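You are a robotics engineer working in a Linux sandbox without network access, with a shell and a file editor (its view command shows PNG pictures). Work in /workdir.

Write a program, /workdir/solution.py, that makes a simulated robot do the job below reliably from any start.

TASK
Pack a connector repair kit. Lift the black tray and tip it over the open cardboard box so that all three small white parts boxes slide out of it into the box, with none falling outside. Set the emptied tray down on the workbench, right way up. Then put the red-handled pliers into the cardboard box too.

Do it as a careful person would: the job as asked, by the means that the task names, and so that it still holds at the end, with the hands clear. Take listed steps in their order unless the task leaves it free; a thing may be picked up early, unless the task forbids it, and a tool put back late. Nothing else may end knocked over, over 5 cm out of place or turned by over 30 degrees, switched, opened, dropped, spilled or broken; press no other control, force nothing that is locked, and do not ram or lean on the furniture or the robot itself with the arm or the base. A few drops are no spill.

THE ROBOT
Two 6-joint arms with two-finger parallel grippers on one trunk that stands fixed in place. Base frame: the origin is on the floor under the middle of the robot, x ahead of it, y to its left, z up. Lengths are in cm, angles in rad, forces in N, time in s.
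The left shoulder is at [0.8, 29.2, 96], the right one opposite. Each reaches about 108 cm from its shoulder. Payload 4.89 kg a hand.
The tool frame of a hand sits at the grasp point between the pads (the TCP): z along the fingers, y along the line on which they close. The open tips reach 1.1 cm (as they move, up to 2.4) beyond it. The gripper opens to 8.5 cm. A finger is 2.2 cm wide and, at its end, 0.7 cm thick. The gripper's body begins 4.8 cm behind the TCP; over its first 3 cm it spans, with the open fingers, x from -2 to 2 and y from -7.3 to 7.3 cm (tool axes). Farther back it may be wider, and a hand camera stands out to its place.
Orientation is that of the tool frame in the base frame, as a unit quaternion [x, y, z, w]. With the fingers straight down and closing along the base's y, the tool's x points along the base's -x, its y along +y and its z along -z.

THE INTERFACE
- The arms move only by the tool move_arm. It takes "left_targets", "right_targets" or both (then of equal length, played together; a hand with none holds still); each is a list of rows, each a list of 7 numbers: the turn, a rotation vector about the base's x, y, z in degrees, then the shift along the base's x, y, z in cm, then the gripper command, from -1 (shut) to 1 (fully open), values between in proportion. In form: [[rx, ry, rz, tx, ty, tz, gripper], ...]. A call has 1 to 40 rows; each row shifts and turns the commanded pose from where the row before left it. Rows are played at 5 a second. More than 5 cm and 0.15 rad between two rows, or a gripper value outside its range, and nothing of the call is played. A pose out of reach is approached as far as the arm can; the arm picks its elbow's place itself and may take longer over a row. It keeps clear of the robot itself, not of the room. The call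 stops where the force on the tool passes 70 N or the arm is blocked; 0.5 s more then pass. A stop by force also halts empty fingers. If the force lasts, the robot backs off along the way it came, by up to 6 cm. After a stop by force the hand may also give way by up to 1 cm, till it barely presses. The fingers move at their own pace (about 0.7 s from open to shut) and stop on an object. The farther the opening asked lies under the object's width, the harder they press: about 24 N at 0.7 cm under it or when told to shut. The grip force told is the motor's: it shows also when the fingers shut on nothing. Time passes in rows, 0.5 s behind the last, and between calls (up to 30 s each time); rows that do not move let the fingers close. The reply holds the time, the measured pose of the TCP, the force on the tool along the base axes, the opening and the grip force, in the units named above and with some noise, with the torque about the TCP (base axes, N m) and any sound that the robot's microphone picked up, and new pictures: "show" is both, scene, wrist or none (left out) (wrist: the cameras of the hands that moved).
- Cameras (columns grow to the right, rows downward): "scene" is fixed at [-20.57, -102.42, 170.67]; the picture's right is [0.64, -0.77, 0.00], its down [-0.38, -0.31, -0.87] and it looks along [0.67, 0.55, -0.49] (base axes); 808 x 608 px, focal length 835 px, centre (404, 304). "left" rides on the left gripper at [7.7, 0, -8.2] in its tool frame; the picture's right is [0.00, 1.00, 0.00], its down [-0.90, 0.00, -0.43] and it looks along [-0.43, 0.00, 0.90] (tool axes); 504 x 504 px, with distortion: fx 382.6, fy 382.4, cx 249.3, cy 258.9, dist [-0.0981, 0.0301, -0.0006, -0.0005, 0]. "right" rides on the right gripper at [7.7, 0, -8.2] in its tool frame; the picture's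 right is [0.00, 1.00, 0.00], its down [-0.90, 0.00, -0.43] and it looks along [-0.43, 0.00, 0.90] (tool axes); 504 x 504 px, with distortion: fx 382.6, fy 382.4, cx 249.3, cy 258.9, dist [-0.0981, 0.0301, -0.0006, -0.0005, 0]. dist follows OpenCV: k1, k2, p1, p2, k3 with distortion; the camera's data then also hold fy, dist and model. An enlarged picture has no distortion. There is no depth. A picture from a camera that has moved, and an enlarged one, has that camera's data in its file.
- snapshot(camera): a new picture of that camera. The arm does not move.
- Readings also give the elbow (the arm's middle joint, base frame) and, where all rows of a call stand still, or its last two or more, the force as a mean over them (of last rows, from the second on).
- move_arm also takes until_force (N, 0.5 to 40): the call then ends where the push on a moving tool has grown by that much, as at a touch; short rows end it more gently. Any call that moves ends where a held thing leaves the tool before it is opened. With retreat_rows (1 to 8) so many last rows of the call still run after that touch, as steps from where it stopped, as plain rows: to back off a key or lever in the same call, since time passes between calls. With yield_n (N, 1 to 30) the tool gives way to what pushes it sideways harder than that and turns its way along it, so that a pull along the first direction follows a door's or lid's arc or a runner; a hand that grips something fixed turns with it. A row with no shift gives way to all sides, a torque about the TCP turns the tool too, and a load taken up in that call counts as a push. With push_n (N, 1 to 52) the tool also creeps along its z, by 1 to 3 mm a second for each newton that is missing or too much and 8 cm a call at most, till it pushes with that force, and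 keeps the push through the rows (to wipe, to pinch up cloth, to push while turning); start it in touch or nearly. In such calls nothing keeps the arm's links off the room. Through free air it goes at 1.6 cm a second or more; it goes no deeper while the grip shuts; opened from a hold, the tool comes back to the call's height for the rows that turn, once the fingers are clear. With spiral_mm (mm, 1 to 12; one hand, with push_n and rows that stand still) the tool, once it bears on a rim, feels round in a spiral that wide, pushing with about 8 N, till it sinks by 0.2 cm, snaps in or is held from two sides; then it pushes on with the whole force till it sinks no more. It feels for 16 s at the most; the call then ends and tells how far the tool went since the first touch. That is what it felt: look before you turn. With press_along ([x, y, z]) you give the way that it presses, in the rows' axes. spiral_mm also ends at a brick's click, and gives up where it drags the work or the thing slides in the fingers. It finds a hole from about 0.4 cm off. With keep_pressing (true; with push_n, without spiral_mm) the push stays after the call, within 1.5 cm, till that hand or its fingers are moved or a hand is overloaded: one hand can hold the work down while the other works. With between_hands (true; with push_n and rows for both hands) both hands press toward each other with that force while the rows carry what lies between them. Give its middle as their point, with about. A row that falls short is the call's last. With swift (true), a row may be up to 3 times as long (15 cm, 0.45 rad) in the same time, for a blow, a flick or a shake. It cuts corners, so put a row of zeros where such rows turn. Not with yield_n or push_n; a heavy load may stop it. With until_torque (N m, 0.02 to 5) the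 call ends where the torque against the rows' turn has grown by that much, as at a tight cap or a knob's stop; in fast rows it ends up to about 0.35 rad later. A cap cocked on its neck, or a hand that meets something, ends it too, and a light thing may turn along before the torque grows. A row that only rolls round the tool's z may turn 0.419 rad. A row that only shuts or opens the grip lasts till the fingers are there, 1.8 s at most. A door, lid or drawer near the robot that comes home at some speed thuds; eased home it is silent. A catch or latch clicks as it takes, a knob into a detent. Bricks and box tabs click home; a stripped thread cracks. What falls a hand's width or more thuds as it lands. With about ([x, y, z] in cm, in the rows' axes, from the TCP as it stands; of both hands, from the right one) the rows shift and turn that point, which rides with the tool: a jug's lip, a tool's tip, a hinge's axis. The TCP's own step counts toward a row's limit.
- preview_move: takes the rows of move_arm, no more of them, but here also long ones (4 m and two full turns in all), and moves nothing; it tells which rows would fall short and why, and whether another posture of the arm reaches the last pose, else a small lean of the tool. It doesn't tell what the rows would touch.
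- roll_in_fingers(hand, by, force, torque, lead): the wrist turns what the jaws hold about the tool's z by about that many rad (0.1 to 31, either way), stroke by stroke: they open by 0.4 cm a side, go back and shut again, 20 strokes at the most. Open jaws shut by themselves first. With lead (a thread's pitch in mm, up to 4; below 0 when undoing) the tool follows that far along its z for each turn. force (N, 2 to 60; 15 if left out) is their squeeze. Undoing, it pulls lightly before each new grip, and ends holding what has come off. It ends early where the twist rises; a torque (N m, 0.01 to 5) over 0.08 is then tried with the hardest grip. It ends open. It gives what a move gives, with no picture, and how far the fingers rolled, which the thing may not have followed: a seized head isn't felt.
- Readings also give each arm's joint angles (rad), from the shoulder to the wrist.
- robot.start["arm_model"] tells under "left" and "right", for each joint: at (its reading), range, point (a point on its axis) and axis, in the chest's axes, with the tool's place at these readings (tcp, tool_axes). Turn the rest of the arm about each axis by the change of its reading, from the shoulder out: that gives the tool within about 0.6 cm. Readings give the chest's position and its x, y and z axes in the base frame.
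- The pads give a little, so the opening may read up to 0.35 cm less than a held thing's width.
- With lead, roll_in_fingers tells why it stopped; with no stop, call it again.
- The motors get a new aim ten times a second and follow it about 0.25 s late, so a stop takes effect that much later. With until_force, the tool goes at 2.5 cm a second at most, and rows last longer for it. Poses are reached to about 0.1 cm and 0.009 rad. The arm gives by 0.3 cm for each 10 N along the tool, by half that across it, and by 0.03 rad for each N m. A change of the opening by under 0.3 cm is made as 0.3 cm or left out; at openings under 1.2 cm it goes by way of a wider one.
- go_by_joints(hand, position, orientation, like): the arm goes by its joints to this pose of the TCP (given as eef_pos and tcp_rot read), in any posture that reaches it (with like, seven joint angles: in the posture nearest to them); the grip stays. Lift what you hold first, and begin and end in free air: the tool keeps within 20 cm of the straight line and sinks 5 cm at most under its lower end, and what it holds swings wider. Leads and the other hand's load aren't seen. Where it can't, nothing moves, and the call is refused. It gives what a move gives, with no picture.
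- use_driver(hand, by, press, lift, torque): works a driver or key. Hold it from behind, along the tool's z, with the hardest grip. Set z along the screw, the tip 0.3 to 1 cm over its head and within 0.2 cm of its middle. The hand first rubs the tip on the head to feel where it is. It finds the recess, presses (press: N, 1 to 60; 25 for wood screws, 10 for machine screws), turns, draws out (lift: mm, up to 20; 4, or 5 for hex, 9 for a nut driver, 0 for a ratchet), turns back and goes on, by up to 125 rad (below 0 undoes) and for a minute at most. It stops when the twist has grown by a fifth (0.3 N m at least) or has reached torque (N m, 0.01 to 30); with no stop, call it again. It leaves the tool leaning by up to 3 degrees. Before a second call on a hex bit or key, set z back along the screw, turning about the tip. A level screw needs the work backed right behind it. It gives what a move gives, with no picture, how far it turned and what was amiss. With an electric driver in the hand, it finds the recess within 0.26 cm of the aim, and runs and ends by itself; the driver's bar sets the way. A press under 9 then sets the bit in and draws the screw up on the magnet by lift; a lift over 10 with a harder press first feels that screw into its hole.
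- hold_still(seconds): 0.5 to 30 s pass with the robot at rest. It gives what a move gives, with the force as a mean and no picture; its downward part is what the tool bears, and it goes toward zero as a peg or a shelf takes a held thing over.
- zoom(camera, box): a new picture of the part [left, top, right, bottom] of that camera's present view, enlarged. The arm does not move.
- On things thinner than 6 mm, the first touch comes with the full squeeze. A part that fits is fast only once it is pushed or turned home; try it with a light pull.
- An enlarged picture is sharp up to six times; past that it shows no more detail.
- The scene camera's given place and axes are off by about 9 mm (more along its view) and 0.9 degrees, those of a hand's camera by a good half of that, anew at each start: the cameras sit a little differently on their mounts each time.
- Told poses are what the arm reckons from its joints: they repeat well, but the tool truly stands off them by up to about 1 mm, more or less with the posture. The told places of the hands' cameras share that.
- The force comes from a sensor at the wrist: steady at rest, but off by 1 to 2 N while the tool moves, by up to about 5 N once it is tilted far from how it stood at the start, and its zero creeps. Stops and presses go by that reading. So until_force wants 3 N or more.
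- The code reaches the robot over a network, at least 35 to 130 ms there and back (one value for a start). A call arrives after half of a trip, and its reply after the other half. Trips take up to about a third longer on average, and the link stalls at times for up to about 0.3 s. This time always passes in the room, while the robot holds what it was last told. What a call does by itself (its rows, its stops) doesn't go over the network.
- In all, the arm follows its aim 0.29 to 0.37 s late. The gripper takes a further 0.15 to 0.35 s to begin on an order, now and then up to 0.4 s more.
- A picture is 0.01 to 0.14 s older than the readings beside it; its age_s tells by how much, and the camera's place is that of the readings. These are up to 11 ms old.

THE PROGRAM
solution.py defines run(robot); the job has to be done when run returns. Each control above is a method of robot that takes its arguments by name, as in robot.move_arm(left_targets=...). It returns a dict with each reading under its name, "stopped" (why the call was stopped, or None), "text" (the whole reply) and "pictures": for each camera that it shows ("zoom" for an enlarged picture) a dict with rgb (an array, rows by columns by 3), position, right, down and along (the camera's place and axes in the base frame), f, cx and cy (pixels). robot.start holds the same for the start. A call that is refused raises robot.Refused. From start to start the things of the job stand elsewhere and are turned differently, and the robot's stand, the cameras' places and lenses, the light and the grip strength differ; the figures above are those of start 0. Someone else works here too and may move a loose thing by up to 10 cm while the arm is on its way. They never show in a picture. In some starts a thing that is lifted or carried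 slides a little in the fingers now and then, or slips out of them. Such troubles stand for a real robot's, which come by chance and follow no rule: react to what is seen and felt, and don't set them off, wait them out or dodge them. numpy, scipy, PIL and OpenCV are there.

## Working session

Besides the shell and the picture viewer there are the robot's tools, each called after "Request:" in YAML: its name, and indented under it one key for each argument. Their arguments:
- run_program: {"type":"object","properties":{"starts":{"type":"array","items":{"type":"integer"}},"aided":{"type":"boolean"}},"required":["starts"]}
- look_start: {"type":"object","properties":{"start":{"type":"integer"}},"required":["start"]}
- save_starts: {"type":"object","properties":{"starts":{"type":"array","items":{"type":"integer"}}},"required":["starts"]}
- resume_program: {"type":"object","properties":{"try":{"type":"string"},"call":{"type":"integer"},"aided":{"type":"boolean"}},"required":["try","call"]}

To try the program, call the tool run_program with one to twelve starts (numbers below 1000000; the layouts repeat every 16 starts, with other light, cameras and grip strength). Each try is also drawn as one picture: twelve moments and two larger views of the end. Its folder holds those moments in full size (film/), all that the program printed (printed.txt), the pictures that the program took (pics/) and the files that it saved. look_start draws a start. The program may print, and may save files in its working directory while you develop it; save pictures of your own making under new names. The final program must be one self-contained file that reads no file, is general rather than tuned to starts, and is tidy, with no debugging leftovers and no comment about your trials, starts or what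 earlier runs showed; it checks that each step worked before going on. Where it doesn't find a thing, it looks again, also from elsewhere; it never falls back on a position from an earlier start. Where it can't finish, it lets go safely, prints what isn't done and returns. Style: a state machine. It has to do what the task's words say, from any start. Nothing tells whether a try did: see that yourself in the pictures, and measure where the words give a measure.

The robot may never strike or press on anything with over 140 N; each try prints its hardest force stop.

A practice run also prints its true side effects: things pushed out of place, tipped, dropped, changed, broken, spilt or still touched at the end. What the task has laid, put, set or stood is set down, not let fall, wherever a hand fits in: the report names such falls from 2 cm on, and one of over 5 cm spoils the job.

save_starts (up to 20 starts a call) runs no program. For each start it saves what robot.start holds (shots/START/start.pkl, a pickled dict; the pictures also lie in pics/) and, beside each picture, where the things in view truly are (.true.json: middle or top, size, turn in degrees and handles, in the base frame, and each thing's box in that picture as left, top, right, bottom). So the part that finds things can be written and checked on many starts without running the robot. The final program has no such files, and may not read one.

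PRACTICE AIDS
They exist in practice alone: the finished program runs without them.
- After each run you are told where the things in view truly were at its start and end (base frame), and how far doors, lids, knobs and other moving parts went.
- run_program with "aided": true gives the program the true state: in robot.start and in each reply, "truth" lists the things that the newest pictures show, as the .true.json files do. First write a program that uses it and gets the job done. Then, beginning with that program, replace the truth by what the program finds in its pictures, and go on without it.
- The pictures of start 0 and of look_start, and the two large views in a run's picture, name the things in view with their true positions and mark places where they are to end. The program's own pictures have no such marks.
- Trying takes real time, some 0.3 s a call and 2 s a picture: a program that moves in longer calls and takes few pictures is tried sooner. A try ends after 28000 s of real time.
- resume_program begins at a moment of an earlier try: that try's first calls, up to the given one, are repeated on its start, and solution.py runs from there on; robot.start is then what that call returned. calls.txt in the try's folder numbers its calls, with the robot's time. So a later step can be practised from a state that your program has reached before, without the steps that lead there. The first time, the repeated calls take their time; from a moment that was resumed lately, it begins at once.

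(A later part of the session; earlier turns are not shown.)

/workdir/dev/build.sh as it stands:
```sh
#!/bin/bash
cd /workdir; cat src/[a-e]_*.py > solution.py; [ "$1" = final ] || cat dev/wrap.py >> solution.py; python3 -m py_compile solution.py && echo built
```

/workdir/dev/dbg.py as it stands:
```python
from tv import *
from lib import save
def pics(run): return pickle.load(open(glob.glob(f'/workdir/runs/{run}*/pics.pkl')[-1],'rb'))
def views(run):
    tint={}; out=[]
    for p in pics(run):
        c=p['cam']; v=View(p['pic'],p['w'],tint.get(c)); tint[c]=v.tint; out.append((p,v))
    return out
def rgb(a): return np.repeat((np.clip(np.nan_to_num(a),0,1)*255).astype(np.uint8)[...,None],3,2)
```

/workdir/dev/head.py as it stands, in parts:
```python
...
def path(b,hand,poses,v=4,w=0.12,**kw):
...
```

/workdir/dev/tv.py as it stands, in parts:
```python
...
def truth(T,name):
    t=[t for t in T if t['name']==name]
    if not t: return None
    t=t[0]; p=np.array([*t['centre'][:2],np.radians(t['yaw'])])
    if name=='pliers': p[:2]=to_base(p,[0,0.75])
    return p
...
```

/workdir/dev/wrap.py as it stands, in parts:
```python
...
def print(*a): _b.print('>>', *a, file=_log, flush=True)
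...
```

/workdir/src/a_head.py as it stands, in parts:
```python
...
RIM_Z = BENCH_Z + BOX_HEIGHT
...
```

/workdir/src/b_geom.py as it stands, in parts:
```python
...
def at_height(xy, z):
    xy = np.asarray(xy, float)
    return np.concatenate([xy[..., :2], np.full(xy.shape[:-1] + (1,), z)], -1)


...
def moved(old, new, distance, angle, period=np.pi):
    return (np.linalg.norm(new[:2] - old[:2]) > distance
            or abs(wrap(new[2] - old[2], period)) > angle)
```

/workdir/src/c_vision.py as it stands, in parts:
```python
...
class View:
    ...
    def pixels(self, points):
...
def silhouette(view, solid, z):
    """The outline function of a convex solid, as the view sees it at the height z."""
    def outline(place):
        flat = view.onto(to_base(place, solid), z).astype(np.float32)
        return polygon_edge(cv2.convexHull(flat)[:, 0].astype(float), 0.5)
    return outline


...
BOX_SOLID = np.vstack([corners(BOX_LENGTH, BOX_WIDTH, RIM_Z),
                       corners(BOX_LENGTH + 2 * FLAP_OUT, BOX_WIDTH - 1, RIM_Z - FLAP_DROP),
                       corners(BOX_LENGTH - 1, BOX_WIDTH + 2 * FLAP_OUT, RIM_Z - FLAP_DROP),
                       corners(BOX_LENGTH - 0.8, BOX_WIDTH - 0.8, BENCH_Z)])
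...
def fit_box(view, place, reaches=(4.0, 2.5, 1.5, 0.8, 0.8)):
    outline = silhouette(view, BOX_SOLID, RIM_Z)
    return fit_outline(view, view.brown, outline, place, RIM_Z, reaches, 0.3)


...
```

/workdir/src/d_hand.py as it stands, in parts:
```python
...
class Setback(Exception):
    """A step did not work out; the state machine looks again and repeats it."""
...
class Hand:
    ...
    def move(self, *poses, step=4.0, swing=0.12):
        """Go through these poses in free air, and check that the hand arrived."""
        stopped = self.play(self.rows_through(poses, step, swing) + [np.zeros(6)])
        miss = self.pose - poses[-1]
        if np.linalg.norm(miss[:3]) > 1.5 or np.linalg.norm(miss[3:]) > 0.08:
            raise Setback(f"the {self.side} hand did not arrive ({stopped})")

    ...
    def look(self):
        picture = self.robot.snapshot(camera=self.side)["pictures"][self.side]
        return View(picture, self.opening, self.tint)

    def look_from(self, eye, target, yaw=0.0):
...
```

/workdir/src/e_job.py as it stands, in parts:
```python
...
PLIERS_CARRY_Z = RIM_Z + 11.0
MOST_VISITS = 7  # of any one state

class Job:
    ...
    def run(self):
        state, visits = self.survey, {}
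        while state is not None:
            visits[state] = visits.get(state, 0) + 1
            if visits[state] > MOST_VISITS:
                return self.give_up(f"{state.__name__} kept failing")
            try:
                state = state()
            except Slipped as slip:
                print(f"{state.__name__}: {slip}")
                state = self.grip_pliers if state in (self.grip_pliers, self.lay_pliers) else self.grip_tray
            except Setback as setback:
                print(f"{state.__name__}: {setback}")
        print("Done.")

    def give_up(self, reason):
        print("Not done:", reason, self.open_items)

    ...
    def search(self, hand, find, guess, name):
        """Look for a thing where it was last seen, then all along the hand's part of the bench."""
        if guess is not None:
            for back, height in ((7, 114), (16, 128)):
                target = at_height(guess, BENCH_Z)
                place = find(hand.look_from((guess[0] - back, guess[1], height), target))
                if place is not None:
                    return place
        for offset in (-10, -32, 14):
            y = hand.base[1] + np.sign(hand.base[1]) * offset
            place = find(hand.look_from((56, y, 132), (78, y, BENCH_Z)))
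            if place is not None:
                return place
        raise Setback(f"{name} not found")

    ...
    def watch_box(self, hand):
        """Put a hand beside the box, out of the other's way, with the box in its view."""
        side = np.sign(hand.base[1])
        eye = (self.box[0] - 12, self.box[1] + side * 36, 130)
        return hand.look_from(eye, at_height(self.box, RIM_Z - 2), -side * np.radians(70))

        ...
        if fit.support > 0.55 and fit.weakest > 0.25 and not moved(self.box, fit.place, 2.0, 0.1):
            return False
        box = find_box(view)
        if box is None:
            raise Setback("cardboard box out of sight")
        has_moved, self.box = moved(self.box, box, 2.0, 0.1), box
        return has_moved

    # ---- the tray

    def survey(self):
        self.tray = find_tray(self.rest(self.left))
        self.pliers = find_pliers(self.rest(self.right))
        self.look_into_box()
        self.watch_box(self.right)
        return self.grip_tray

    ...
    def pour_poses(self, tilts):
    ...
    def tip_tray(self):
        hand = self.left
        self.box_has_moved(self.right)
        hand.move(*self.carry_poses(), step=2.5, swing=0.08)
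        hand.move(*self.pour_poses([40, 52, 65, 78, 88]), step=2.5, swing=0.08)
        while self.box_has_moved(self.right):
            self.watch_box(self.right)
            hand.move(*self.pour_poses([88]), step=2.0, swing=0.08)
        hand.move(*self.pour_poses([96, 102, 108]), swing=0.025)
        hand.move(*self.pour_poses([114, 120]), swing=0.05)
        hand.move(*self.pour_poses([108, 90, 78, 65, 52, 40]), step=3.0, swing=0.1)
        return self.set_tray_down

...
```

View /workdir/runs/010_start7/film.png

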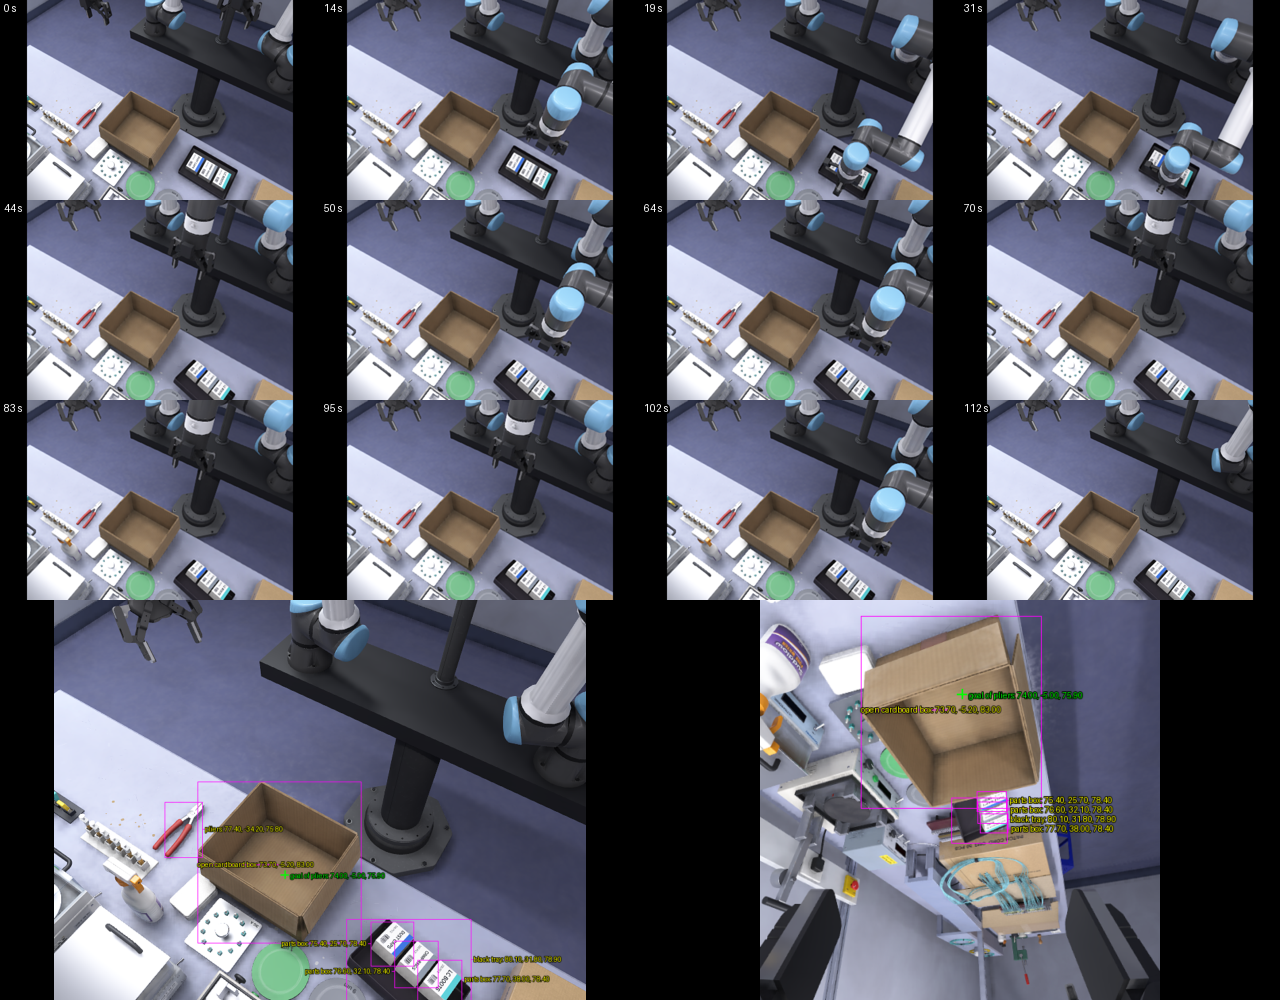

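```bash
cd /workdir/runs; cut -c1-200 010_start8/log.txt | sed -n 12,70p; echo; cut -c1-200 010_start6/log.txt | sed -n 12,200p | grep -v "look<"
```

```text
8 look<look_from<watch_box<survey 
9 move<travel<look_from<search<grip_tray t=13.5 l [76.18, 29.94, 105.47] F[0.2, -0.5, -0.5] T[0.06, 0.04, -0.02] w8.53 
10 look<look_from<search<grip_tray 
11 move<travel<grip_tray t=18.8 l [83.5, 29.96, 83.36] F[0.0, -0.4, 0.3] T[0.06, -0.01, 0.0] w8.53 
12 look<grip_tray 
13 move<grip_tray t=20.3 l [84.14, 30.02, 82.53] F[-0.6, -0.5, -0.4] T[0.07, -0.07, 0.0] w2.48 
14 feel<grip_tray t=23.4 l [84.19, 29.9, 77.71] F[0.0, -0.8, 1.1] T[0.07, 0.06, 0.01] w2.51 STOP stopped in row 12 (left hand): the force on the tool changed by as much as was asked; the commanded pos
15 move<grip_tray t=24.4 l [84.09, 29.9, 78.04] F[0.4, 0.1, 0.0] T[0.0, 0.07, -0.01] w2.48 
16 load<grip_tray t=25.4 l [84.09, 29.9, 78.04] F[0.29, -0.2, -0.2] T[0.08, 0.03, -0.02] w2.48 t=25.4 r [69.3, -30.98, 126.79] F[-1.03, 0.09, 0.05] T[0.05, -0.19, -0.09] w8.53 
17 open_to<grip<grip_tray t=27.1 l [84.09, 29.9, 78.04] F[0.33, -0.2, -0.1] T[-0.15, 0.09, 0.05] w0.32 
      black tray ([76.8, 30.0, 76.5], -90.0, 0)
      parts [([76.8, 36.5, 77.1], 0), ([76.7, 30.0, 77.1], 0), ([76.7, 23.5, 77.1], 0)]
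18 move<grip_tray t=28.5 l [84.11, 29.87, 81.02] F[0.4, 0.0, -3.1] T[0.01, -0.14, -0.01] w0.27 
      black tray ([76.8, 30.1, 79.4], -91.0, 1)
      parts [([76.8, 36.6, 80.0], 1), ([76.8, 30.1, 80.0], 1), ([76.7, 23.6, 80.0], 1)]
19 load<grip_tray t=29.6 l [84.11, 29.87, 81.01] F[0.4, 0.06, -3.22] T[0.02, -0.15, -0.01] w0.27 t=29.6 r [69.31, -30.98, 126.79] F[-0.94, 0.0, 0.01] T[0.04, -0.19, -0.09] w8.53 
>> tray weighs 3.02
20 look<box_has_moved<tip_tray 
21 move<tip_tray t=35.3 l [83.29, -7.46, 108.39] F[1.0, -1.2, -3.5] T[0.15, -0.12, 0.1] w0.32 
      black tray ([78.7, -7.3, 102.5], -91.0, 41)
      parts [([75.8, -0.6, 100.7], 41), ([75.7, -7.1, 100.7], 41), ([75.6, -13.5, 100.7], 41)]
22 move<tip_tray t=38.7 l [81.16, -7.37, 116.58] F[2.6, -3.3, -3.5] T[0.04, -0.1, 0.44] w0.27 
      black tray ([82.5, -7.3, 109.2], -91.0, 88)
      parts [([81.9, -0.6, 105.8], 88), ([81.8, -7.1, 105.8], 88), ([81.7, -13.6, 105.8], 88)]
23 look<box_has_moved<tip_tray 
>> tip_tray: cardboard box out of sight
24 look<box_has_moved<tip_tray 
>> tip_tray: cardboard box out of sight
25 look<box_has_moved<tip_tray 
      parts [([81.9, -0.6, 105.8], 88), ([81.8, -7.1, 105.8], 88), ([81.6, -13.6, 105.8], 88)]
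>> tip_tray: cardboard box out of sight
26 look<box_has_moved<tip_tray 
      black tray ([82.5, -7.3, 109.3], -91.0, 88)
      parts [([81.9, -0.6, 105.9], 88), ([81.8, -7.1, 105.8], 88), ([81.6, -13.6, 105.8], 88)]
>> tip_tray: cardboard box out of sight
27 look<box_has_moved<tip_tray 
>> tip_tray: cardboard box out of sight
28 look<box_has_moved<tip_tray 
>> tip_tray: cardboard box out of sight
29 look<box_has_moved<tip_tray 
>> tip_tray: cardboard box out of sight
>> Not done: tip_tray kept failing ['the parts boxes are not all in the cardboard box', 'the emptied tray is not set down', 'the pliers are not in the cardboard box']

9 move<travel<look_from<watch_box<survey t=13.4 r [65.45, -25.76, 126.78] F[-1.4, 0.7, -0.5] T[-0.11, -0.18, -0.07] w8.52 
11 move<travel<look_from<search<grip_tray t=15.7 l [71.9, 34.79, 105.45] F[0.4, 0.3, 0.0] T[-0.05, 0.05, 0.01] w8.52 
13 move<travel<grip_tray t=21.0 l [79.05, 34.82, 83.52] F[-0.4, -0.5, -0.2] T[0.04, -0.05, 0.01] w8.52 
15 move<grip_tray t=22.6 l [79.31, 34.35, 82.53] F[0.1, 0.2, 0.1] T[-0.04, 0.02, 0.01] w2.52 
16 feel<grip_tray t=25.7 l [79.32, 34.45, 77.73] F[0.1, 0.0, 0.9] T[-0.02, 0.04, 0.02] w2.57 STOP stopped in row 12 (left hand): the force on the tool changed by as much as was asked; the commanded po
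17 move<grip_tray t=26.8 l [79.33, 34.46, 78.05] F[0.0, 0.0, -0.6] T[0.0, -0.01, 0.01] w2.52 
18 load<grip_tray t=27.9 l [79.33, 34.46, 78.04] F[-0.03, 0.16, -0.53] T[-0.04, -0.01, 0.01] w2.52 t=27.9 r [65.46, -25.74, 126.77] F[-1.88, 0.11, 0.05] T[-0.07, -0.22, -0.11] w8.52 
19 open_to<grip<grip_tray t=29.6 l [79.34, 34.46, 78.04] F[0.17, 0.12, -0.75] T[-0.03, 0.05, 0.05] w0.32 
20 move<grip_tray t=31.1 l [79.35, 34.46, 81.01] F[0.1, 0.4, -3.4] T[-0.07, -0.18, -0.03] w0.32 
      black tray ([72.0, 35.0, 78.9], -90.0, 1)
      parts [([72.1, 41.5, 79.6], 1), ([72.0, 35.0, 79.6], 1), ([72.0, 28.5, 79.6], 1)]
21 load<grip_tray t=32.2 l [79.35, 34.46, 81.0] F[0.0, 0.41, -3.41] T[-0.06, -0.17, -0.03] w0.32 t=32.2 r [65.47, -25.74, 126.77] F[-2.06, 0.26, 0.03] T[-0.1, -0.24, -0.12] w8.52 
      black tray ([72.0, 35.0, 78.9], -90.0, 2)
      parts [([72.1, 41.5, 79.6], 2), ([72.0, 35.0, 79.6], 2), ([72.0, 28.5, 79.6], 2)]
>> tray weighs 2.88
23 move<tip_tray t=34.0 l [79.32, 34.5, 93.88] F[0.4, 0.0, -0.8] T[-0.04, 0.04, -0.01] w0.0 STOP stopped in row 6 (left hand): the held thing left the tool; the commanded pose is now the measured one
      black tray ([76.3, 34.9, 76.5], -94.0, 0)
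      parts [([73.3, 41.4, 77.1], 0), ([72.8, 35.0, 77.1], 0), ([72.3, 28.4, 77.1], 0)]
>> tip_tray: the left hand lost what it held
24 move<look_from<search<grip_tray t=35.5 l [79.31, 34.49, 103.98] F[0.4, 0.1, -0.5] T[-0.04, 0.06, -0.01] w0.0 
25 move<travel<look_from<search<grip_tray t=40.4 l [72.34, 34.54, 105.58] F[0.5, -0.01, -0.34] T[-0.02, 0.07, 0.01] w8.52 
27 move<travel<grip_tray t=45.5 l [83.13, 34.1, 83.45] F[0.2, -0.5, 0.3] T[0.05, 0.01, -0.01] w8.52 
29 move<grip_tray t=47.2 l [83.57, 33.85, 82.48] F[0.6, 0.3, 0.0] T[-0.06, 0.1, 0.02] w2.52 
30 feel<grip_tray t=50.2 l [83.51, 33.84, 77.73] F[0.0, -0.1, 0.9] T[-0.02, 0.04, -0.01] w2.57 STOP stopped in row 12 (left hand): the force on the tool changed by as much as was asked; the commanded 
31 move<grip_tray t=51.3 l [83.52, 33.82, 78.04] F[0.3, 0.5, -0.6] T[-0.07, 0.02, -0.01] w2.57 
32 load<grip_tray t=52.4 l [83.52, 33.83, 78.04] F[0.4, 0.43, -0.6] T[-0.06, 0.05, -0.02] w2.57 t=52.4 r [65.46, -25.74, 126.77] F[-1.64, 0.15, -0.69] T[-0.03, -0.22, -0.08] w8.52 
33 open_to<grip<grip_tray t=53.9 l [83.52, 33.82, 78.04] F[0.11, 0.22, -0.28] T[-0.07, -0.01, 0.02] w0.27 
34 move<grip_tray t=55.4 l [83.61, 33.82, 81.02] F[0.1, -0.2, -3.4] T[-0.01, -0.24, -0.02] w0.32 
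      black tray ([76.3, 34.9, 79.3], -94.0, 1)
      parts [([73.4, 41.4, 79.9], 1), ([72.9, 35.0, 79.9], 1), ([72.4, 28.4, 79.9], 1)]
35 load<grip_tray t=56.5 l [83.6, 33.82, 81.03] F[0.27, -0.07, -3.14] T[-0.03, -0.21, -0.02] w0.32 t=56.5 r [65.47, -25.74, 126.77] F[-1.56, 0.27, -0.35] T[-0.03, -0.2, -0.09] w8.52 
>> tray weighs 2.54
37 move<tip_tray t=62.1 l [79.0, 0.06, 108.39] F[-0.8, 0.5, -2.3] T[-0.03, -0.21, -0.1] w0.32 
      black tray ([74.5, 0.7, 102.4], -91.0, 41)
      parts [([71.5, 6.9, 100.6], 41), ([71.4, 0.5, 100.7], 41), ([71.3, -6.1, 100.7], 41)]
38 move<tip_tray t=65.6 l [76.96, 0.12, 116.64] F[-2.4, 1.7, -1.8] T[0.09, 0.05, -0.31] w0.27 
      black tray ([78.3, 0.6, 109.3], -91.0, 88)
      parts [([77.6, 6.9, 105.8], 88), ([77.5, 0.4, 105.8], 88), ([77.5, -6.2, 105.9], 88)]
40 move<tip_tray t=69.9 l [72.27, 0.16, 115.84] F[-1.7, 1.5, -0.3] T[0.2, 0.16, -0.27] w0.27  HEARD thud, thud
      black tray ([76.1, 0.7, 109.4], -90.0, 108)
      open cardboard box ([73.9, -0.2, 83.0], -90.0, 0)
      parts [([71.9, 6.9, 77.3], 180), ([71.7, 0.5, 77.3], 180), ([71.7, -6.1, 77.3], 180)]
41 move<tip_tray t=71.8 l [69.48, 0.12, 118.71] F[-2.2, 2.4, -0.7] T[0.33, 0.19, -0.34] w0.27 
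      black tray ([74.5, 0.6, 113.2], -90.0, 120)
42 move<tip_tray t=76.5 l [79.14, 0.16, 108.42] F[-0.7, 0.3, -0.9] T[-0.02, -0.11, -0.07] w0.27 
      black tray ([74.6, 0.8, 102.5], -90.0, 41)
43 move<set_tray_down t=82.0 l [83.5, 33.92, 81.05] F[0.1, 0.1, -1.0] T[-0.04, -0.08, 0.0] w0.27 
      black tray ([76.2, 35.0, 79.5], -94.0, 0)
44 feel<set_tray_down t=84.5 l [83.51, 33.77, 78.02] F[0.0, -0.2, 0.9] T[0.0, 0.06, -0.01] w0.27 STOP stopped in row 9 (left hand): the force on the tool changed by as much as was asked; the commanded
      black tray ([76.3, 34.9, 76.5], -94.0, 0)
>> set down at -0.020000000000010232
45 open_to<set_tray_down t=86.2 l [83.51, 33.77, 78.02] F[0.18, 0.15, 0.3] T[-0.07, 0.04, 0.01] w2.48 
46 move<set_tray_down t=87.7 l [83.53, 33.86, 84.01] F[0.9, 0.1, -0.4] T[-0.03, 0.13, 0.01] w2.48 
47 move<look_from<check_tray t=89.7 l [83.52, 33.86, 104.05] F[0.0, 0.5, -0.7] T[-0.09, 0.0, -0.01] w2.48 
48 move<travel<look_from<check_tray t=93.2 l [76.64, 34.35, 105.46] F[0.0, -0.2, 0.2] T[0.02, -0.01, 0.0] w8.52 
>> parts in tray 0.0
50 move<travel<look_from<look_into_box<check_tray t=96.5 r [71.14, -2.22, 119.35] F[-0.7, -0.2, -0.3] T[0.02, -0.1, 0.01] w8.52 
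>> in box 135.3125
52 move<travel<look_from<watch_box<check_tray t=100.1 l [65.57, 25.99, 126.81] F[-1.1, 1.2, 0.1] T[-0.13, -0.17, 0.08] w8.52 
54 move<travel<look_from<search<grip_pliers t=103.2 r [73.64, -38.6, 105.52] F[-0.4, 0.4, -0.7] T[-0.05, -0.04, 0.01] w8.52 
56 move<travel<grip_pliers t=108.0 r [73.5, -38.92, 81.92] F[-0.5, -0.1, 0.3] T[0.02, -0.06, 0.02] w8.52 
58 move<grip_pliers t=109.7 r [73.87, -39.14, 79.99] F[-1.1, -0.4, 0.1] T[0.05, -0.15, 0.03] w6.6 
59 feel<grip_pliers t=112.1 r [73.89, -39.13, 76.8] F[-1.1, 0.5, 1.1] T[-0.07, -0.19, 0.01] w6.65 STOP stopped in row 9 (right hand): the force on the tool changed by as much as was asked; the command
60 move<grip_pliers t=113.2 r [73.89, -39.12, 77.36] F[-0.6, 0.1, -0.5] T[-0.01, -0.09, 0.0] w6.65 
61 load<grip_pliers t=114.3 l [65.6, 25.98, 126.78] F[-0.99, 1.33, -0.26] T[-0.16, -0.17, 0.06] w8.52 t=114.3 r [73.89, -39.12, 77.35] F[-0.62, 0.09, -0.29] T[-0.03, -0.06, 0.0] w6.65 
62 open_to<grip<grip_pliers t=116.4 r [73.87, -39.13, 77.37] F[-0.77, 0.01, -0.38] T[0.01, -0.08, 0.01] w4.88 
      pliers ([72.8, -38.6, 75.8], -73.0, 1)
63 move<grip_pliers t=117.9 r [73.86, -39.15, 80.31] F[-0.2, 0.2, -2.5] T[-0.07, -0.02, 0.0] w4.88 
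      pliers ([72.8, -38.6, 78.7], -73.0, 1)
64 load<grip_pliers t=119.0 l [65.6, 25.98, 126.78] F[-0.7, 0.86, -0.25] T[-0.11, -0.13, 0.06] w8.52 t=119.0 r [73.87, -39.15, 80.32] F[-0.22, 0.21, -2.53] T[-0.07, -0.03, -0.01] w4.88 
>> pliers weigh 2.2399999999999998
67 move<lay_pliers t=121.0 r [73.89, -39.15, 92.67] F[-1.4, 0.2, -0.7] T[-0.05, -0.19, 0.0] w0.59 STOP stopped in row 5 (right hand): the held thing left the tool; the commanded pose is now the measur
      pliers ([72.9, -40.3, 75.8], -79.0, 1)
>> lay_pliers: the right hand lost what it held
68 move<look_from<search<grip_pliers t=122.5 r [73.93, -39.19, 104.04] F[-0.2, 0.6, -0.6] T[-0.08, -0.02, -0.01] w0.0 
69 move<travel<look_from<search<grip_pliers t=125.6 r [74.09, -38.73, 105.39] F[-0.6, 0.4, -0.7] T[-0.07, -0.08, -0.01] w8.48 
71 move<travel<grip_pliers t=130.8 r [73.76, -40.54, 81.98] F[-0.4, 0.1, 0.3] T[-0.02, -0.05, 0.03] w8.48 
73 move<grip_pliers t=132.5 r [74.08, -40.87, 79.98] F[-0.5, -0.2, -0.4] T[0.02, -0.05, 0.0] w6.6 
74 feel<grip_pliers t=134.8 r [74.17, -40.85, 76.85] F[-1.1, -0.9, 0.9] T[0.08, -0.11, 0.0] w6.6 STOP stopped in row 9 (right hand): the force on the tool changed by as much as was asked; the commande
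75 move<grip_pliers t=135.9 r [74.17, -40.84, 77.35] F[-1.0, 0.2, -0.5] T[-0.04, -0.14, 0.0] w6.6 
76 load<grip_pliers t=137.0 l [65.6, 25.98, 126.78] F[-1.39, 1.01, 0.27] T[-0.1, -0.16, 0.08] w8.52 t=137.0 r [74.17, -40.84, 77.34] F[-0.89, 0.16, -0.54] T[-0.05, -0.12, 0.0] w6.6 
77 open_to<grip<grip_pliers t=139.3 r [74.17, -40.84, 77.38] F[-1.12, 0.04, -0.11] T[-0.04, -0.1, 0.03] w4.88 
      pliers ([73.2, -40.2, 75.8], -78.0, 1)
78 move<grip_pliers t=140.9 r [74.23, -40.84, 80.37] F[-0.2, -0.3, -2.5] T[-0.01, -0.04, -0.01] w4.88 
      pliers ([73.3, -40.2, 78.7], -78.0, 1)
79 load<grip_pliers t=141.9 l [65.6, 25.98, 126.78] F[-1.39, 0.92, 0.31] T[-0.1, -0.17, 0.09] w8.52 t=141.9 r [74.22, -40.83, 80.35] F[-0.3, -0.27, -2.3] T[-0.01, -0.05, 0.0] w4.88 
      pliers ([73.2, -40.2, 78.7], -78.0, 1)
>> pliers weigh 1.7599999999999998
      pliers ([73.3, -40.2, 78.7], -78.0, 1)
      pliers ([73.2, -40.2, 78.7], -78.0, 1)
82 move<lay_pliers t=145.3 r [73.81, -28.57, 102.05] F[-0.6, -0.3, 0.2] T[0.06, -0.08, 0.0] w0.0 STOP stopped in row 13 (right hand): the held thing left the tool; the commanded pose is now the measur
      pliers ([78.3, -29.6, 75.8], -68.0, 179)
>> lay_pliers: the right hand lost what it held
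83 move<travel<look_from<search<grip_pliers t=149.1 r [74.42, -40.44, 105.43] F[-0.71, 0.44, -0.43] T[-0.12, -0.08, 0.01] w8.52 
85 move<travel<grip_pliers t=153.8 r [77.92, -30.17, 82.02] F[-0.6, 0.3, 0.0] T[-0.06, -0.07, 0.01] w8.52 
87 move<grip_pliers t=155.4 r [78.25, -30.5, 80.01] F[-0.6, 0.4, -0.2] T[-0.07, -0.07, 0.01] w6.65 
88 feel<grip_pliers t=157.8 r [78.26, -30.47, 76.85] F[-0.9, -0.1, 0.9] T[-0.02, -0.16, 0.01] w6.65 STOP stopped in row 9 (right hand): the force on the tool changed by as much as was asked; the comma
89 move<grip_pliers t=158.9 r [78.26, -30.46, 77.35] F[-1.0, 0.1, -0.4] T[-0.02, -0.12, -0.02] w6.65 
90 load<grip_pliers t=160.0 l [65.6, 25.98, 126.78] F[-1.13, 0.81, 0.21] T[-0.06, -0.22, 0.11] w8.52 t=160.0 r [78.26, -30.46, 77.35] F[-1.0, 0.21, -0.41] T[-0.02, -0.12, -0.01] w6.65 
91 open_to<grip<grip_pliers t=162.1 r [78.26, -30.47, 77.4] F[-0.91, 0.1, 1.15] T[-0.07, 0.01, 0.0] w4.88 
      pliers ([78.6, -29.5, 75.8], -68.0, 179)
92 move<grip_pliers t=163.6 r [78.21, -30.49, 80.4] F[-0.7, 0.2, -0.9] T[-0.03, -0.07, -0.01] w1.89 STOP stopped in row 4 (right hand): the held thing left the tool; the commanded pose is now the meas
      pliers ([78.2, -30.0, 75.8], -67.0, 179)
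>> grip_pliers: the right hand lost what it held
93 move<look_from<search<grip_pliers t=165.7 r [78.13, -30.48, 103.94] F[-0.6, 0.4, -0.8] T[-0.07, -0.07, 0.0] w0.0 
94 move<travel<look_from<search<grip_pliers t=170.0 r [78.51, -30.21, 105.47] F[-0.45, 0.12, -0.74] T[-0.04, -0.04, 0.0] w8.52 
96 move<travel<grip_pliers t=174.8 r [77.8, -30.61, 81.98] F[-0.3, 0.3, 0.2] T[-0.04, -0.02, 0.02] w8.52 
98 move<grip_pliers t=176.5 r [78.22, -30.85, 80.04] F[-0.1, -0.2, -0.1] T[0.02, -0.01, 0.01] w6.65 
99 feel<grip_pliers t=178.8 r [78.18, -30.86, 76.83] F[-1.4, 0.0, 1.6] T[-0.02, -0.1, 0.02] w6.65 STOP stopped in row 9 (right hand): the force on the tool changed by as much as was asked; the command
100 move<grip_pliers t=179.9 r [78.16, -30.87, 77.35] F[-0.8, 0.0, -0.9] T[0.0, -0.09, 0.0] w6.65 
101 load<grip_pliers t=181.0 l [65.6, 25.98, 126.78] F[-1.31, 1.05, 0.05] T[-0.13, -0.21, 0.11] w8.52 t=181.0 r [78.15, -30.88, 77.33] F[-0.94, -0.17, -0.89] T[0.04, -0.12, 0.0] w6.65 
102 open_to<grip<grip_pliers t=183.4 r [78.13, -30.89, 77.37] F[-0.74, 0.12, -0.29] T[0.0, -0.04, 0.02] w4.88 
      pliers ([78.5, -29.9, 75.8], -67.0, 179)
103 move<grip_pliers t=184.9 r [78.19, -30.86, 80.35] F[-0.3, -0.4, -2.4] T[0.02, -0.03, 0.0] w4.88 
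      pliers ([78.5, -29.8, 78.7], -67.0, 179)
104 load<grip_pliers t=186.0 l [65.6, 25.98, 126.78] F[-1.45, 1.02, 0.32] T[-0.06, -0.21, 0.11] w8.52 t=186.0 r [78.19, -30.85, 80.34] F[-0.23, -0.26, -2.54] T[0.0, -0.01, -0.01] w4.88 
>> pliers weigh 1.65
107 move<lay_pliers t=191.1 r [73.0, -0.8, 101.95] F[-0.7, -0.2, -2.4] T[-0.01, -0.1, 0.01] w4.88 
      pliers ([73.7, 0.1, 100.3], -90.0, 177)
      pliers ([73.7, 0.0, 100.3], -90.0, 177)
      pliers ([73.7, 0.0, 100.4], -90.0, 177)
110 move<lay_pliers t=192.8 r [73.02, -0.86, 96.05] F[-0.8, -0.6, -2.0] T[0.04, -0.11, 0.01] w4.88 
      pliers ([73.8, 0.0, 94.4], -90.0, 176)
111 feel<lay_pliers t=199.9 r [73.12, -0.9, 81.62] F[0.1, -0.1, 0.2] T[-0.08, 0.01, 0.0] w4.88 STOP stopped in row 32 (right hand): the force on the tool changed by as much as was asked; the commanded
      pliers ([73.8, 0.0, 79.9], -90.0, 178)
      parts [([71.9, 7.0, 77.3], 180), ([71.7, 0.5, 77.3], 180), ([71.7, -6.1, 77.3], 180)]
>> touch at 4.25
113 open_to<lay_pliers t=201.5 r [73.11, -0.89, 81.63] F[-0.29, 0.26, 0.3] T[-0.06, -0.04, 0.01] w6.48 
      pliers ([73.8, 0.0, 79.9], -90.0, 179)
114 move<lay_pliers t=203.2 r [73.09, -0.86, 86.57] F[-0.6, 0.1, -1.0] T[-0.02, -0.07, 0.0] w6.48 
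115 move<lay_pliers t=205.3 r [72.98, -0.86, 102.06] F[-0.9, 0.2, -0.1] T[-0.03, -0.11, -0.01] w6.48 
116 move<travel<look_from<rest<check_box t=208.4 l [62.84, 31.45, 125.02] F[-0.7, -0.3, 0.3] T[0.03, -0.1, -0.01] w8.52 
118 move<travel<look_from<look_into_box<check_box t=212.7 r [71.33, -2.25, 119.37] F[-0.84, 0.23, -0.39] T[-0.03, -0.06, -0.01] w8.52 
>> pliers [ 7.30659010e+01 -6.00986957e-02  4.71312556e+00] [74.06766384  0.1890329   1.56909648]
120 move<travel<look_from<rest<check_box t=215.8 r [62.81, -31.53, 125.04] F[-0.6, 0.8, -0.4] T[-0.12, -0.06, -0.02] w8.52 
>> Done.
```

```bash
cd /workdir
cp -r src /tmp/src_v1; cat > solution.py <<'E'
def run(robot):
    f=open('log.txt','w')
    for i in range(22):
        r=robot.move_arm(left_targets=[[0,0,0,0,0,0.8,-1]])
        T=[(t['centre'],t['yaw'],t['tilt']) for t in r['truth'] if t['name']=='black tray']
        print(r['t'],r['left_eef_pos'],r['left_gripper_width'],r['left_grasp_force'],r['left_wrist_force'],r['left_wrist_torque'],T,r['stopped'],r.get('heard'),file=f,flush=True)
        if r['left_gripper_width']<0.1: break
E
```

```text
(no output)
```

Request:
resume_program:
  try: "010_start7"
  call: 20
  aided: true

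```text
start 7: the program ran to its end; ended at 33 s after 3 calls; force stops 0; side effects: none; picture: runs/011_start7/film.png
truly, at the start (base frame, cm): black tray middle [72.0, 30.0, 76.5], turned -90.0 degrees; open cardboard box middle [73.7, -5.2, 83.0], turned -90.0 degrees; parts box middle [72.0, 36.5, 77.1], turned 0.0 degrees; parts box middle [72.0, 30.0, 77.1], turned 0.0 degrees; parts box middle [72.0, 23.5, 77.1], turned 0.0 degrees; workbench top [72.5, -27.0, 75.0], turned -90.0 degrees; pliers middle [77.4, -34.2, 75.8], turned -177.0 degrees
truly, at the end (base frame, cm): black tray middle [72.5, 29.9, 76.5], turned -90.0 degrees; open cardboard box middle [73.7, -5.2, 83.0], turned -90.0 degrees; parts box middle [71.9, 36.4, 77.1], turned 0.0 degrees; parts box middle [71.8, 29.9, 77.1], turned 0.0 degrees; parts box middle [72.0, 23.5, 77.1], turned 0.0 degrees; pliers middle [77.4, -34.2, 75.8], turned -177.0 degrees; empty curing fixture middle [92.5, 38.4, 77.3], turned -90.0 degrees; lapping pad middle [93.0, 22.5, 75.2], turned -90.0 degrees; ferrule polisher power switch middle [99.9, 18.5, 78.4], turned to -0.0 degrees (shut 0.0, open 48.0); lapping pad middle [93.0, 8.0, 75.2], turned -70.0 degrees; temperature controller heat dial middle [109.8, 32.6, 79.6], turned to 80.0 degrees (shut 0.0, open 240.0); temperature controller heater switch middle [109.9, 37.4, 77.8], turned to -0.0 degrees (shut 0.0, open 48.0); ferrule polisher start button middle [100.6, 7.2, 79.2], slid to -0.0 (shut 0.0, open 0.3); temperature controller power switch middle [109.9, 42.0, 77.8], turned to -0.0 degrees (shut 0.0, open 48.0); ferrule polisher time dial middle [99.8, 2.5, 78.7], turned to 0.0 degrees (shut 0.0, open 160.0);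 polisher platen middle [110.0, 10.0, 84.2], turned to -0.0 degrees (shut 0.0, open 360.0)
truly, parts that move: water spray bottle trigger turns from 0 (shut) to 20 (open) degrees: -0 at the start, -0 to -0 on the way, -0 at the end; ferrule polisher power switch turns from 0 (shut) to 48 (open) degrees: -0 at the start, -0 to -0 on the way, -0 at the end; ferrule polisher start button slides from 0 (shut) to 3 (open) mm: -0 at the start, -0 to -0 on the way, -0 at the end; temperature controller heat dial turns from 0 (shut) to 240 (open) degrees: 80 at the start, 80 to 80 on the way, 80 at the end; temperature controller heater switch turns from 0 (shut) to 48 (open) degrees: -0 at the start, -0 to -0 on the way, -0 at the end; temperature controller power switch turns from 0 (shut) to 48 (open) degrees: -0 at the start, -0 to -0 on the way, -0 at the end; ferrule polisher time dial turns from 0 (shut) to 160 (open) degrees: 0 at the start, 0 to 0 on the way, 0 at the end; polisher platen turns from 0 (shut) to 360 (open) degrees: -0 at the start, -0 to -0 on the way, -0 at the end
```

```bash
cd /workdir/runs; d=$(ls -d *|tail -1); cut -c1-220 $d/log.txt
```

```text
31.6 [79.26, 30.57, 81.84] 0.29 32.8 [0.1, -0.8, -3.3] [0.16, -0.17, -0.01] [([71.9, 29.9, 80.2], -90.0, 1)] None None
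32.6 [79.26, 30.58, 82.72] 0.36 1.4 [-0.5, 0.0, -1.0] [0.02, -0.07, -0.01] [([72.5, 29.9, 76.5], -90.0, 0)] None None
33.1 [79.25, 30.57, 82.67] 0.0 25.9 [-0.4, -0.1, -0.8] [0.02, -0.07, -0.01] [([72.5, 29.9, 76.5], -90.0, 0)] stopped in row 1 (left hand): the held thing left the tool; the commanded pose is now the measured one None
```

```bash
cd /workdir
cd dev; ./build.sh; cat > /tmp/d.py <<'E'
import sys; sys.path.insert(0,'/workdir/dev')
from dbg import *
V=views('010_start8'); out=[]
for p,v in V:
    if p['n'] in (6,20,23):
        t=truth(p['truth'],'open cardboard box'); f=fit_box(v,t,(2.5,1.5,0.8)); print(p['n'],f,t)
        im=p['pic']['rgb'].copy(); pts,_=silhouette(v,BOX_SOLID,RIM_Z)(f.place); c,r=v.pixels(at_height(pts,RIM_Z))
        for a,b in zip(c,r): cv2.circle(im,(int(a),int(b)),1,(255,0,255),-1)
        out.append(np.vstack([im,rgb(v.brown*v.usable)]))
cv2.imwrite('/tmp/m.png',np.hstack(out)[...,::-1])
E
python3 /tmp/d.py
```

```text
built
6 Fit(place=array([77.78622079, -5.12724359, -1.5782635 ]), support=np.float64(0.946078431372549), weakest=np.float64(0.9272727272727272), seen=np.float64(1.0)) [78.7        -5.2        -1.57079633]
20 Fit(place=array([78.05382893, -7.30572015, -1.58857027]), support=np.float64(0.9124423963133641), weakest=np.float64(0.8507462686567164), seen=np.float64(1.0)) [78.7        -5.2        -1.57079633]
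23 Fit(place=array([77.9646532 , -7.45050045, -1.5898394 ]), support=np.float64(0.6912442396313364), weakest=np.float64(0.26865671641791045), seen=np.float64(1.0)) [78.7        -5.2        -1.57079633]
```

View /tmp/m.png

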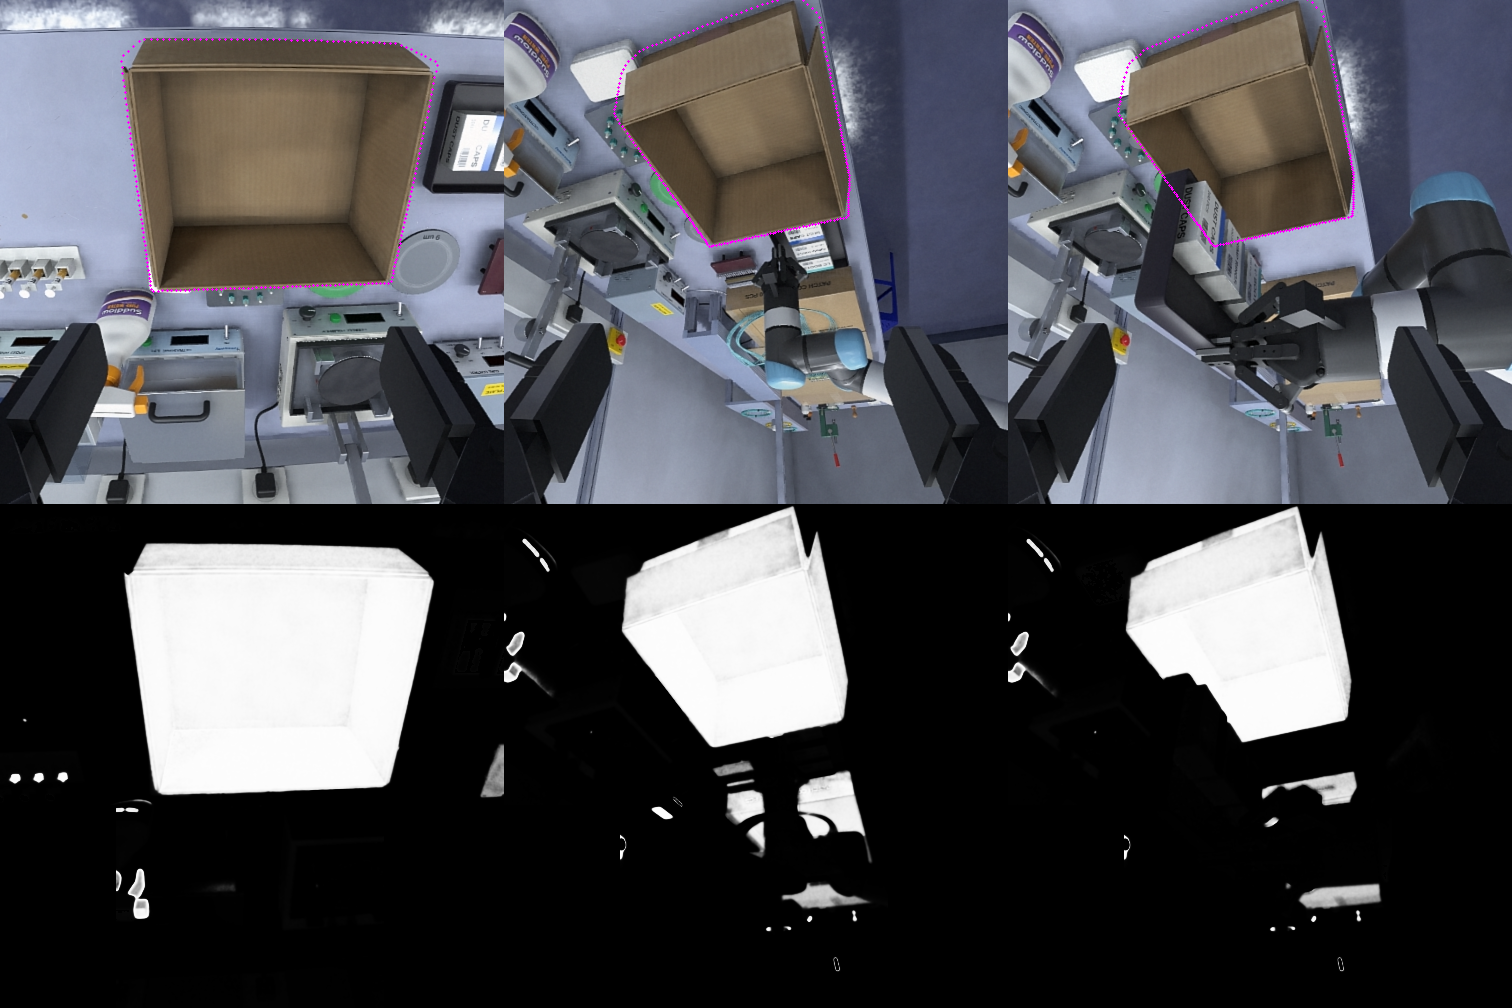

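```bash
cd /workdir; python3 - <<'E'
s=open('src/e_job.py').read()
a=s.index("        return hand.look_from(eye, at_height(self.box, RIM_Z - 2)"); b=s.index("    # ---- the tray")
s=s[:a]+'''        view = hand.look_from(eye, at_height(self.box, RIM_Z - 2), -side * np.radians(70))
        self.watched = fit_box(view, self.box).place

    def box_has_moved(self, hand):
        fit = fit_box(hand.look(), self.watched, (2.5, 1.5, 0.8))
        print("watch", fit, self.watched)
        return not (fit.support > 0.5 and not moved(self.watched, fit.place, 1.5, 0.1))

'''+s[b:]
s=s.replace('''        while self.box_has_moved(self.right):
            self.watch_box(self.right)
            hand.move(*self.pour_poses([88]), step=2.0, swing=0.08)
''','''        self.box_has_moved(self.right)
''').replace("MOST_VISITS = 7","MOST_VISITS = 5")
s=s.replace('''        raise Setback(f"{name} not found")''','''        raise SystemError(f"{name} not found")''').replace('''            except Setback as setback:''','''            except SystemError as e:
                return self.give_up(str(e))
            except Setback as setback:''')
open('src/e_job.py','w').write(s)
E
cat > dev/sum.py <<'E'
import sys,glob,re
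for f in sorted(glob.glob(f'/workdir/runs/{sys.argv[1]}*/log.txt'),key=lambda f:int(f.split('start')[1].split('/')[0])):
    L=open(f).read().split('\n'); print('==',f.split('/')[-2])
    for i,l in enumerate(L):
        if 'held thing left' in l or 'blocked' in l or '70 N' in l:
            print('  ',l[:95]); 
            for m in L[i+1:i+4]:
                if m.startswith('      '): print(m[:130])
                else: break
        elif l.startswith('>>') and not re.match(r'>> (tray weighs|pliers|watch|set down|parts in tray 0.0|in box|touch at 4|Done|dbg)',l): print('  ',l[:150])
E
dev/build.sh
```

```text
built
```

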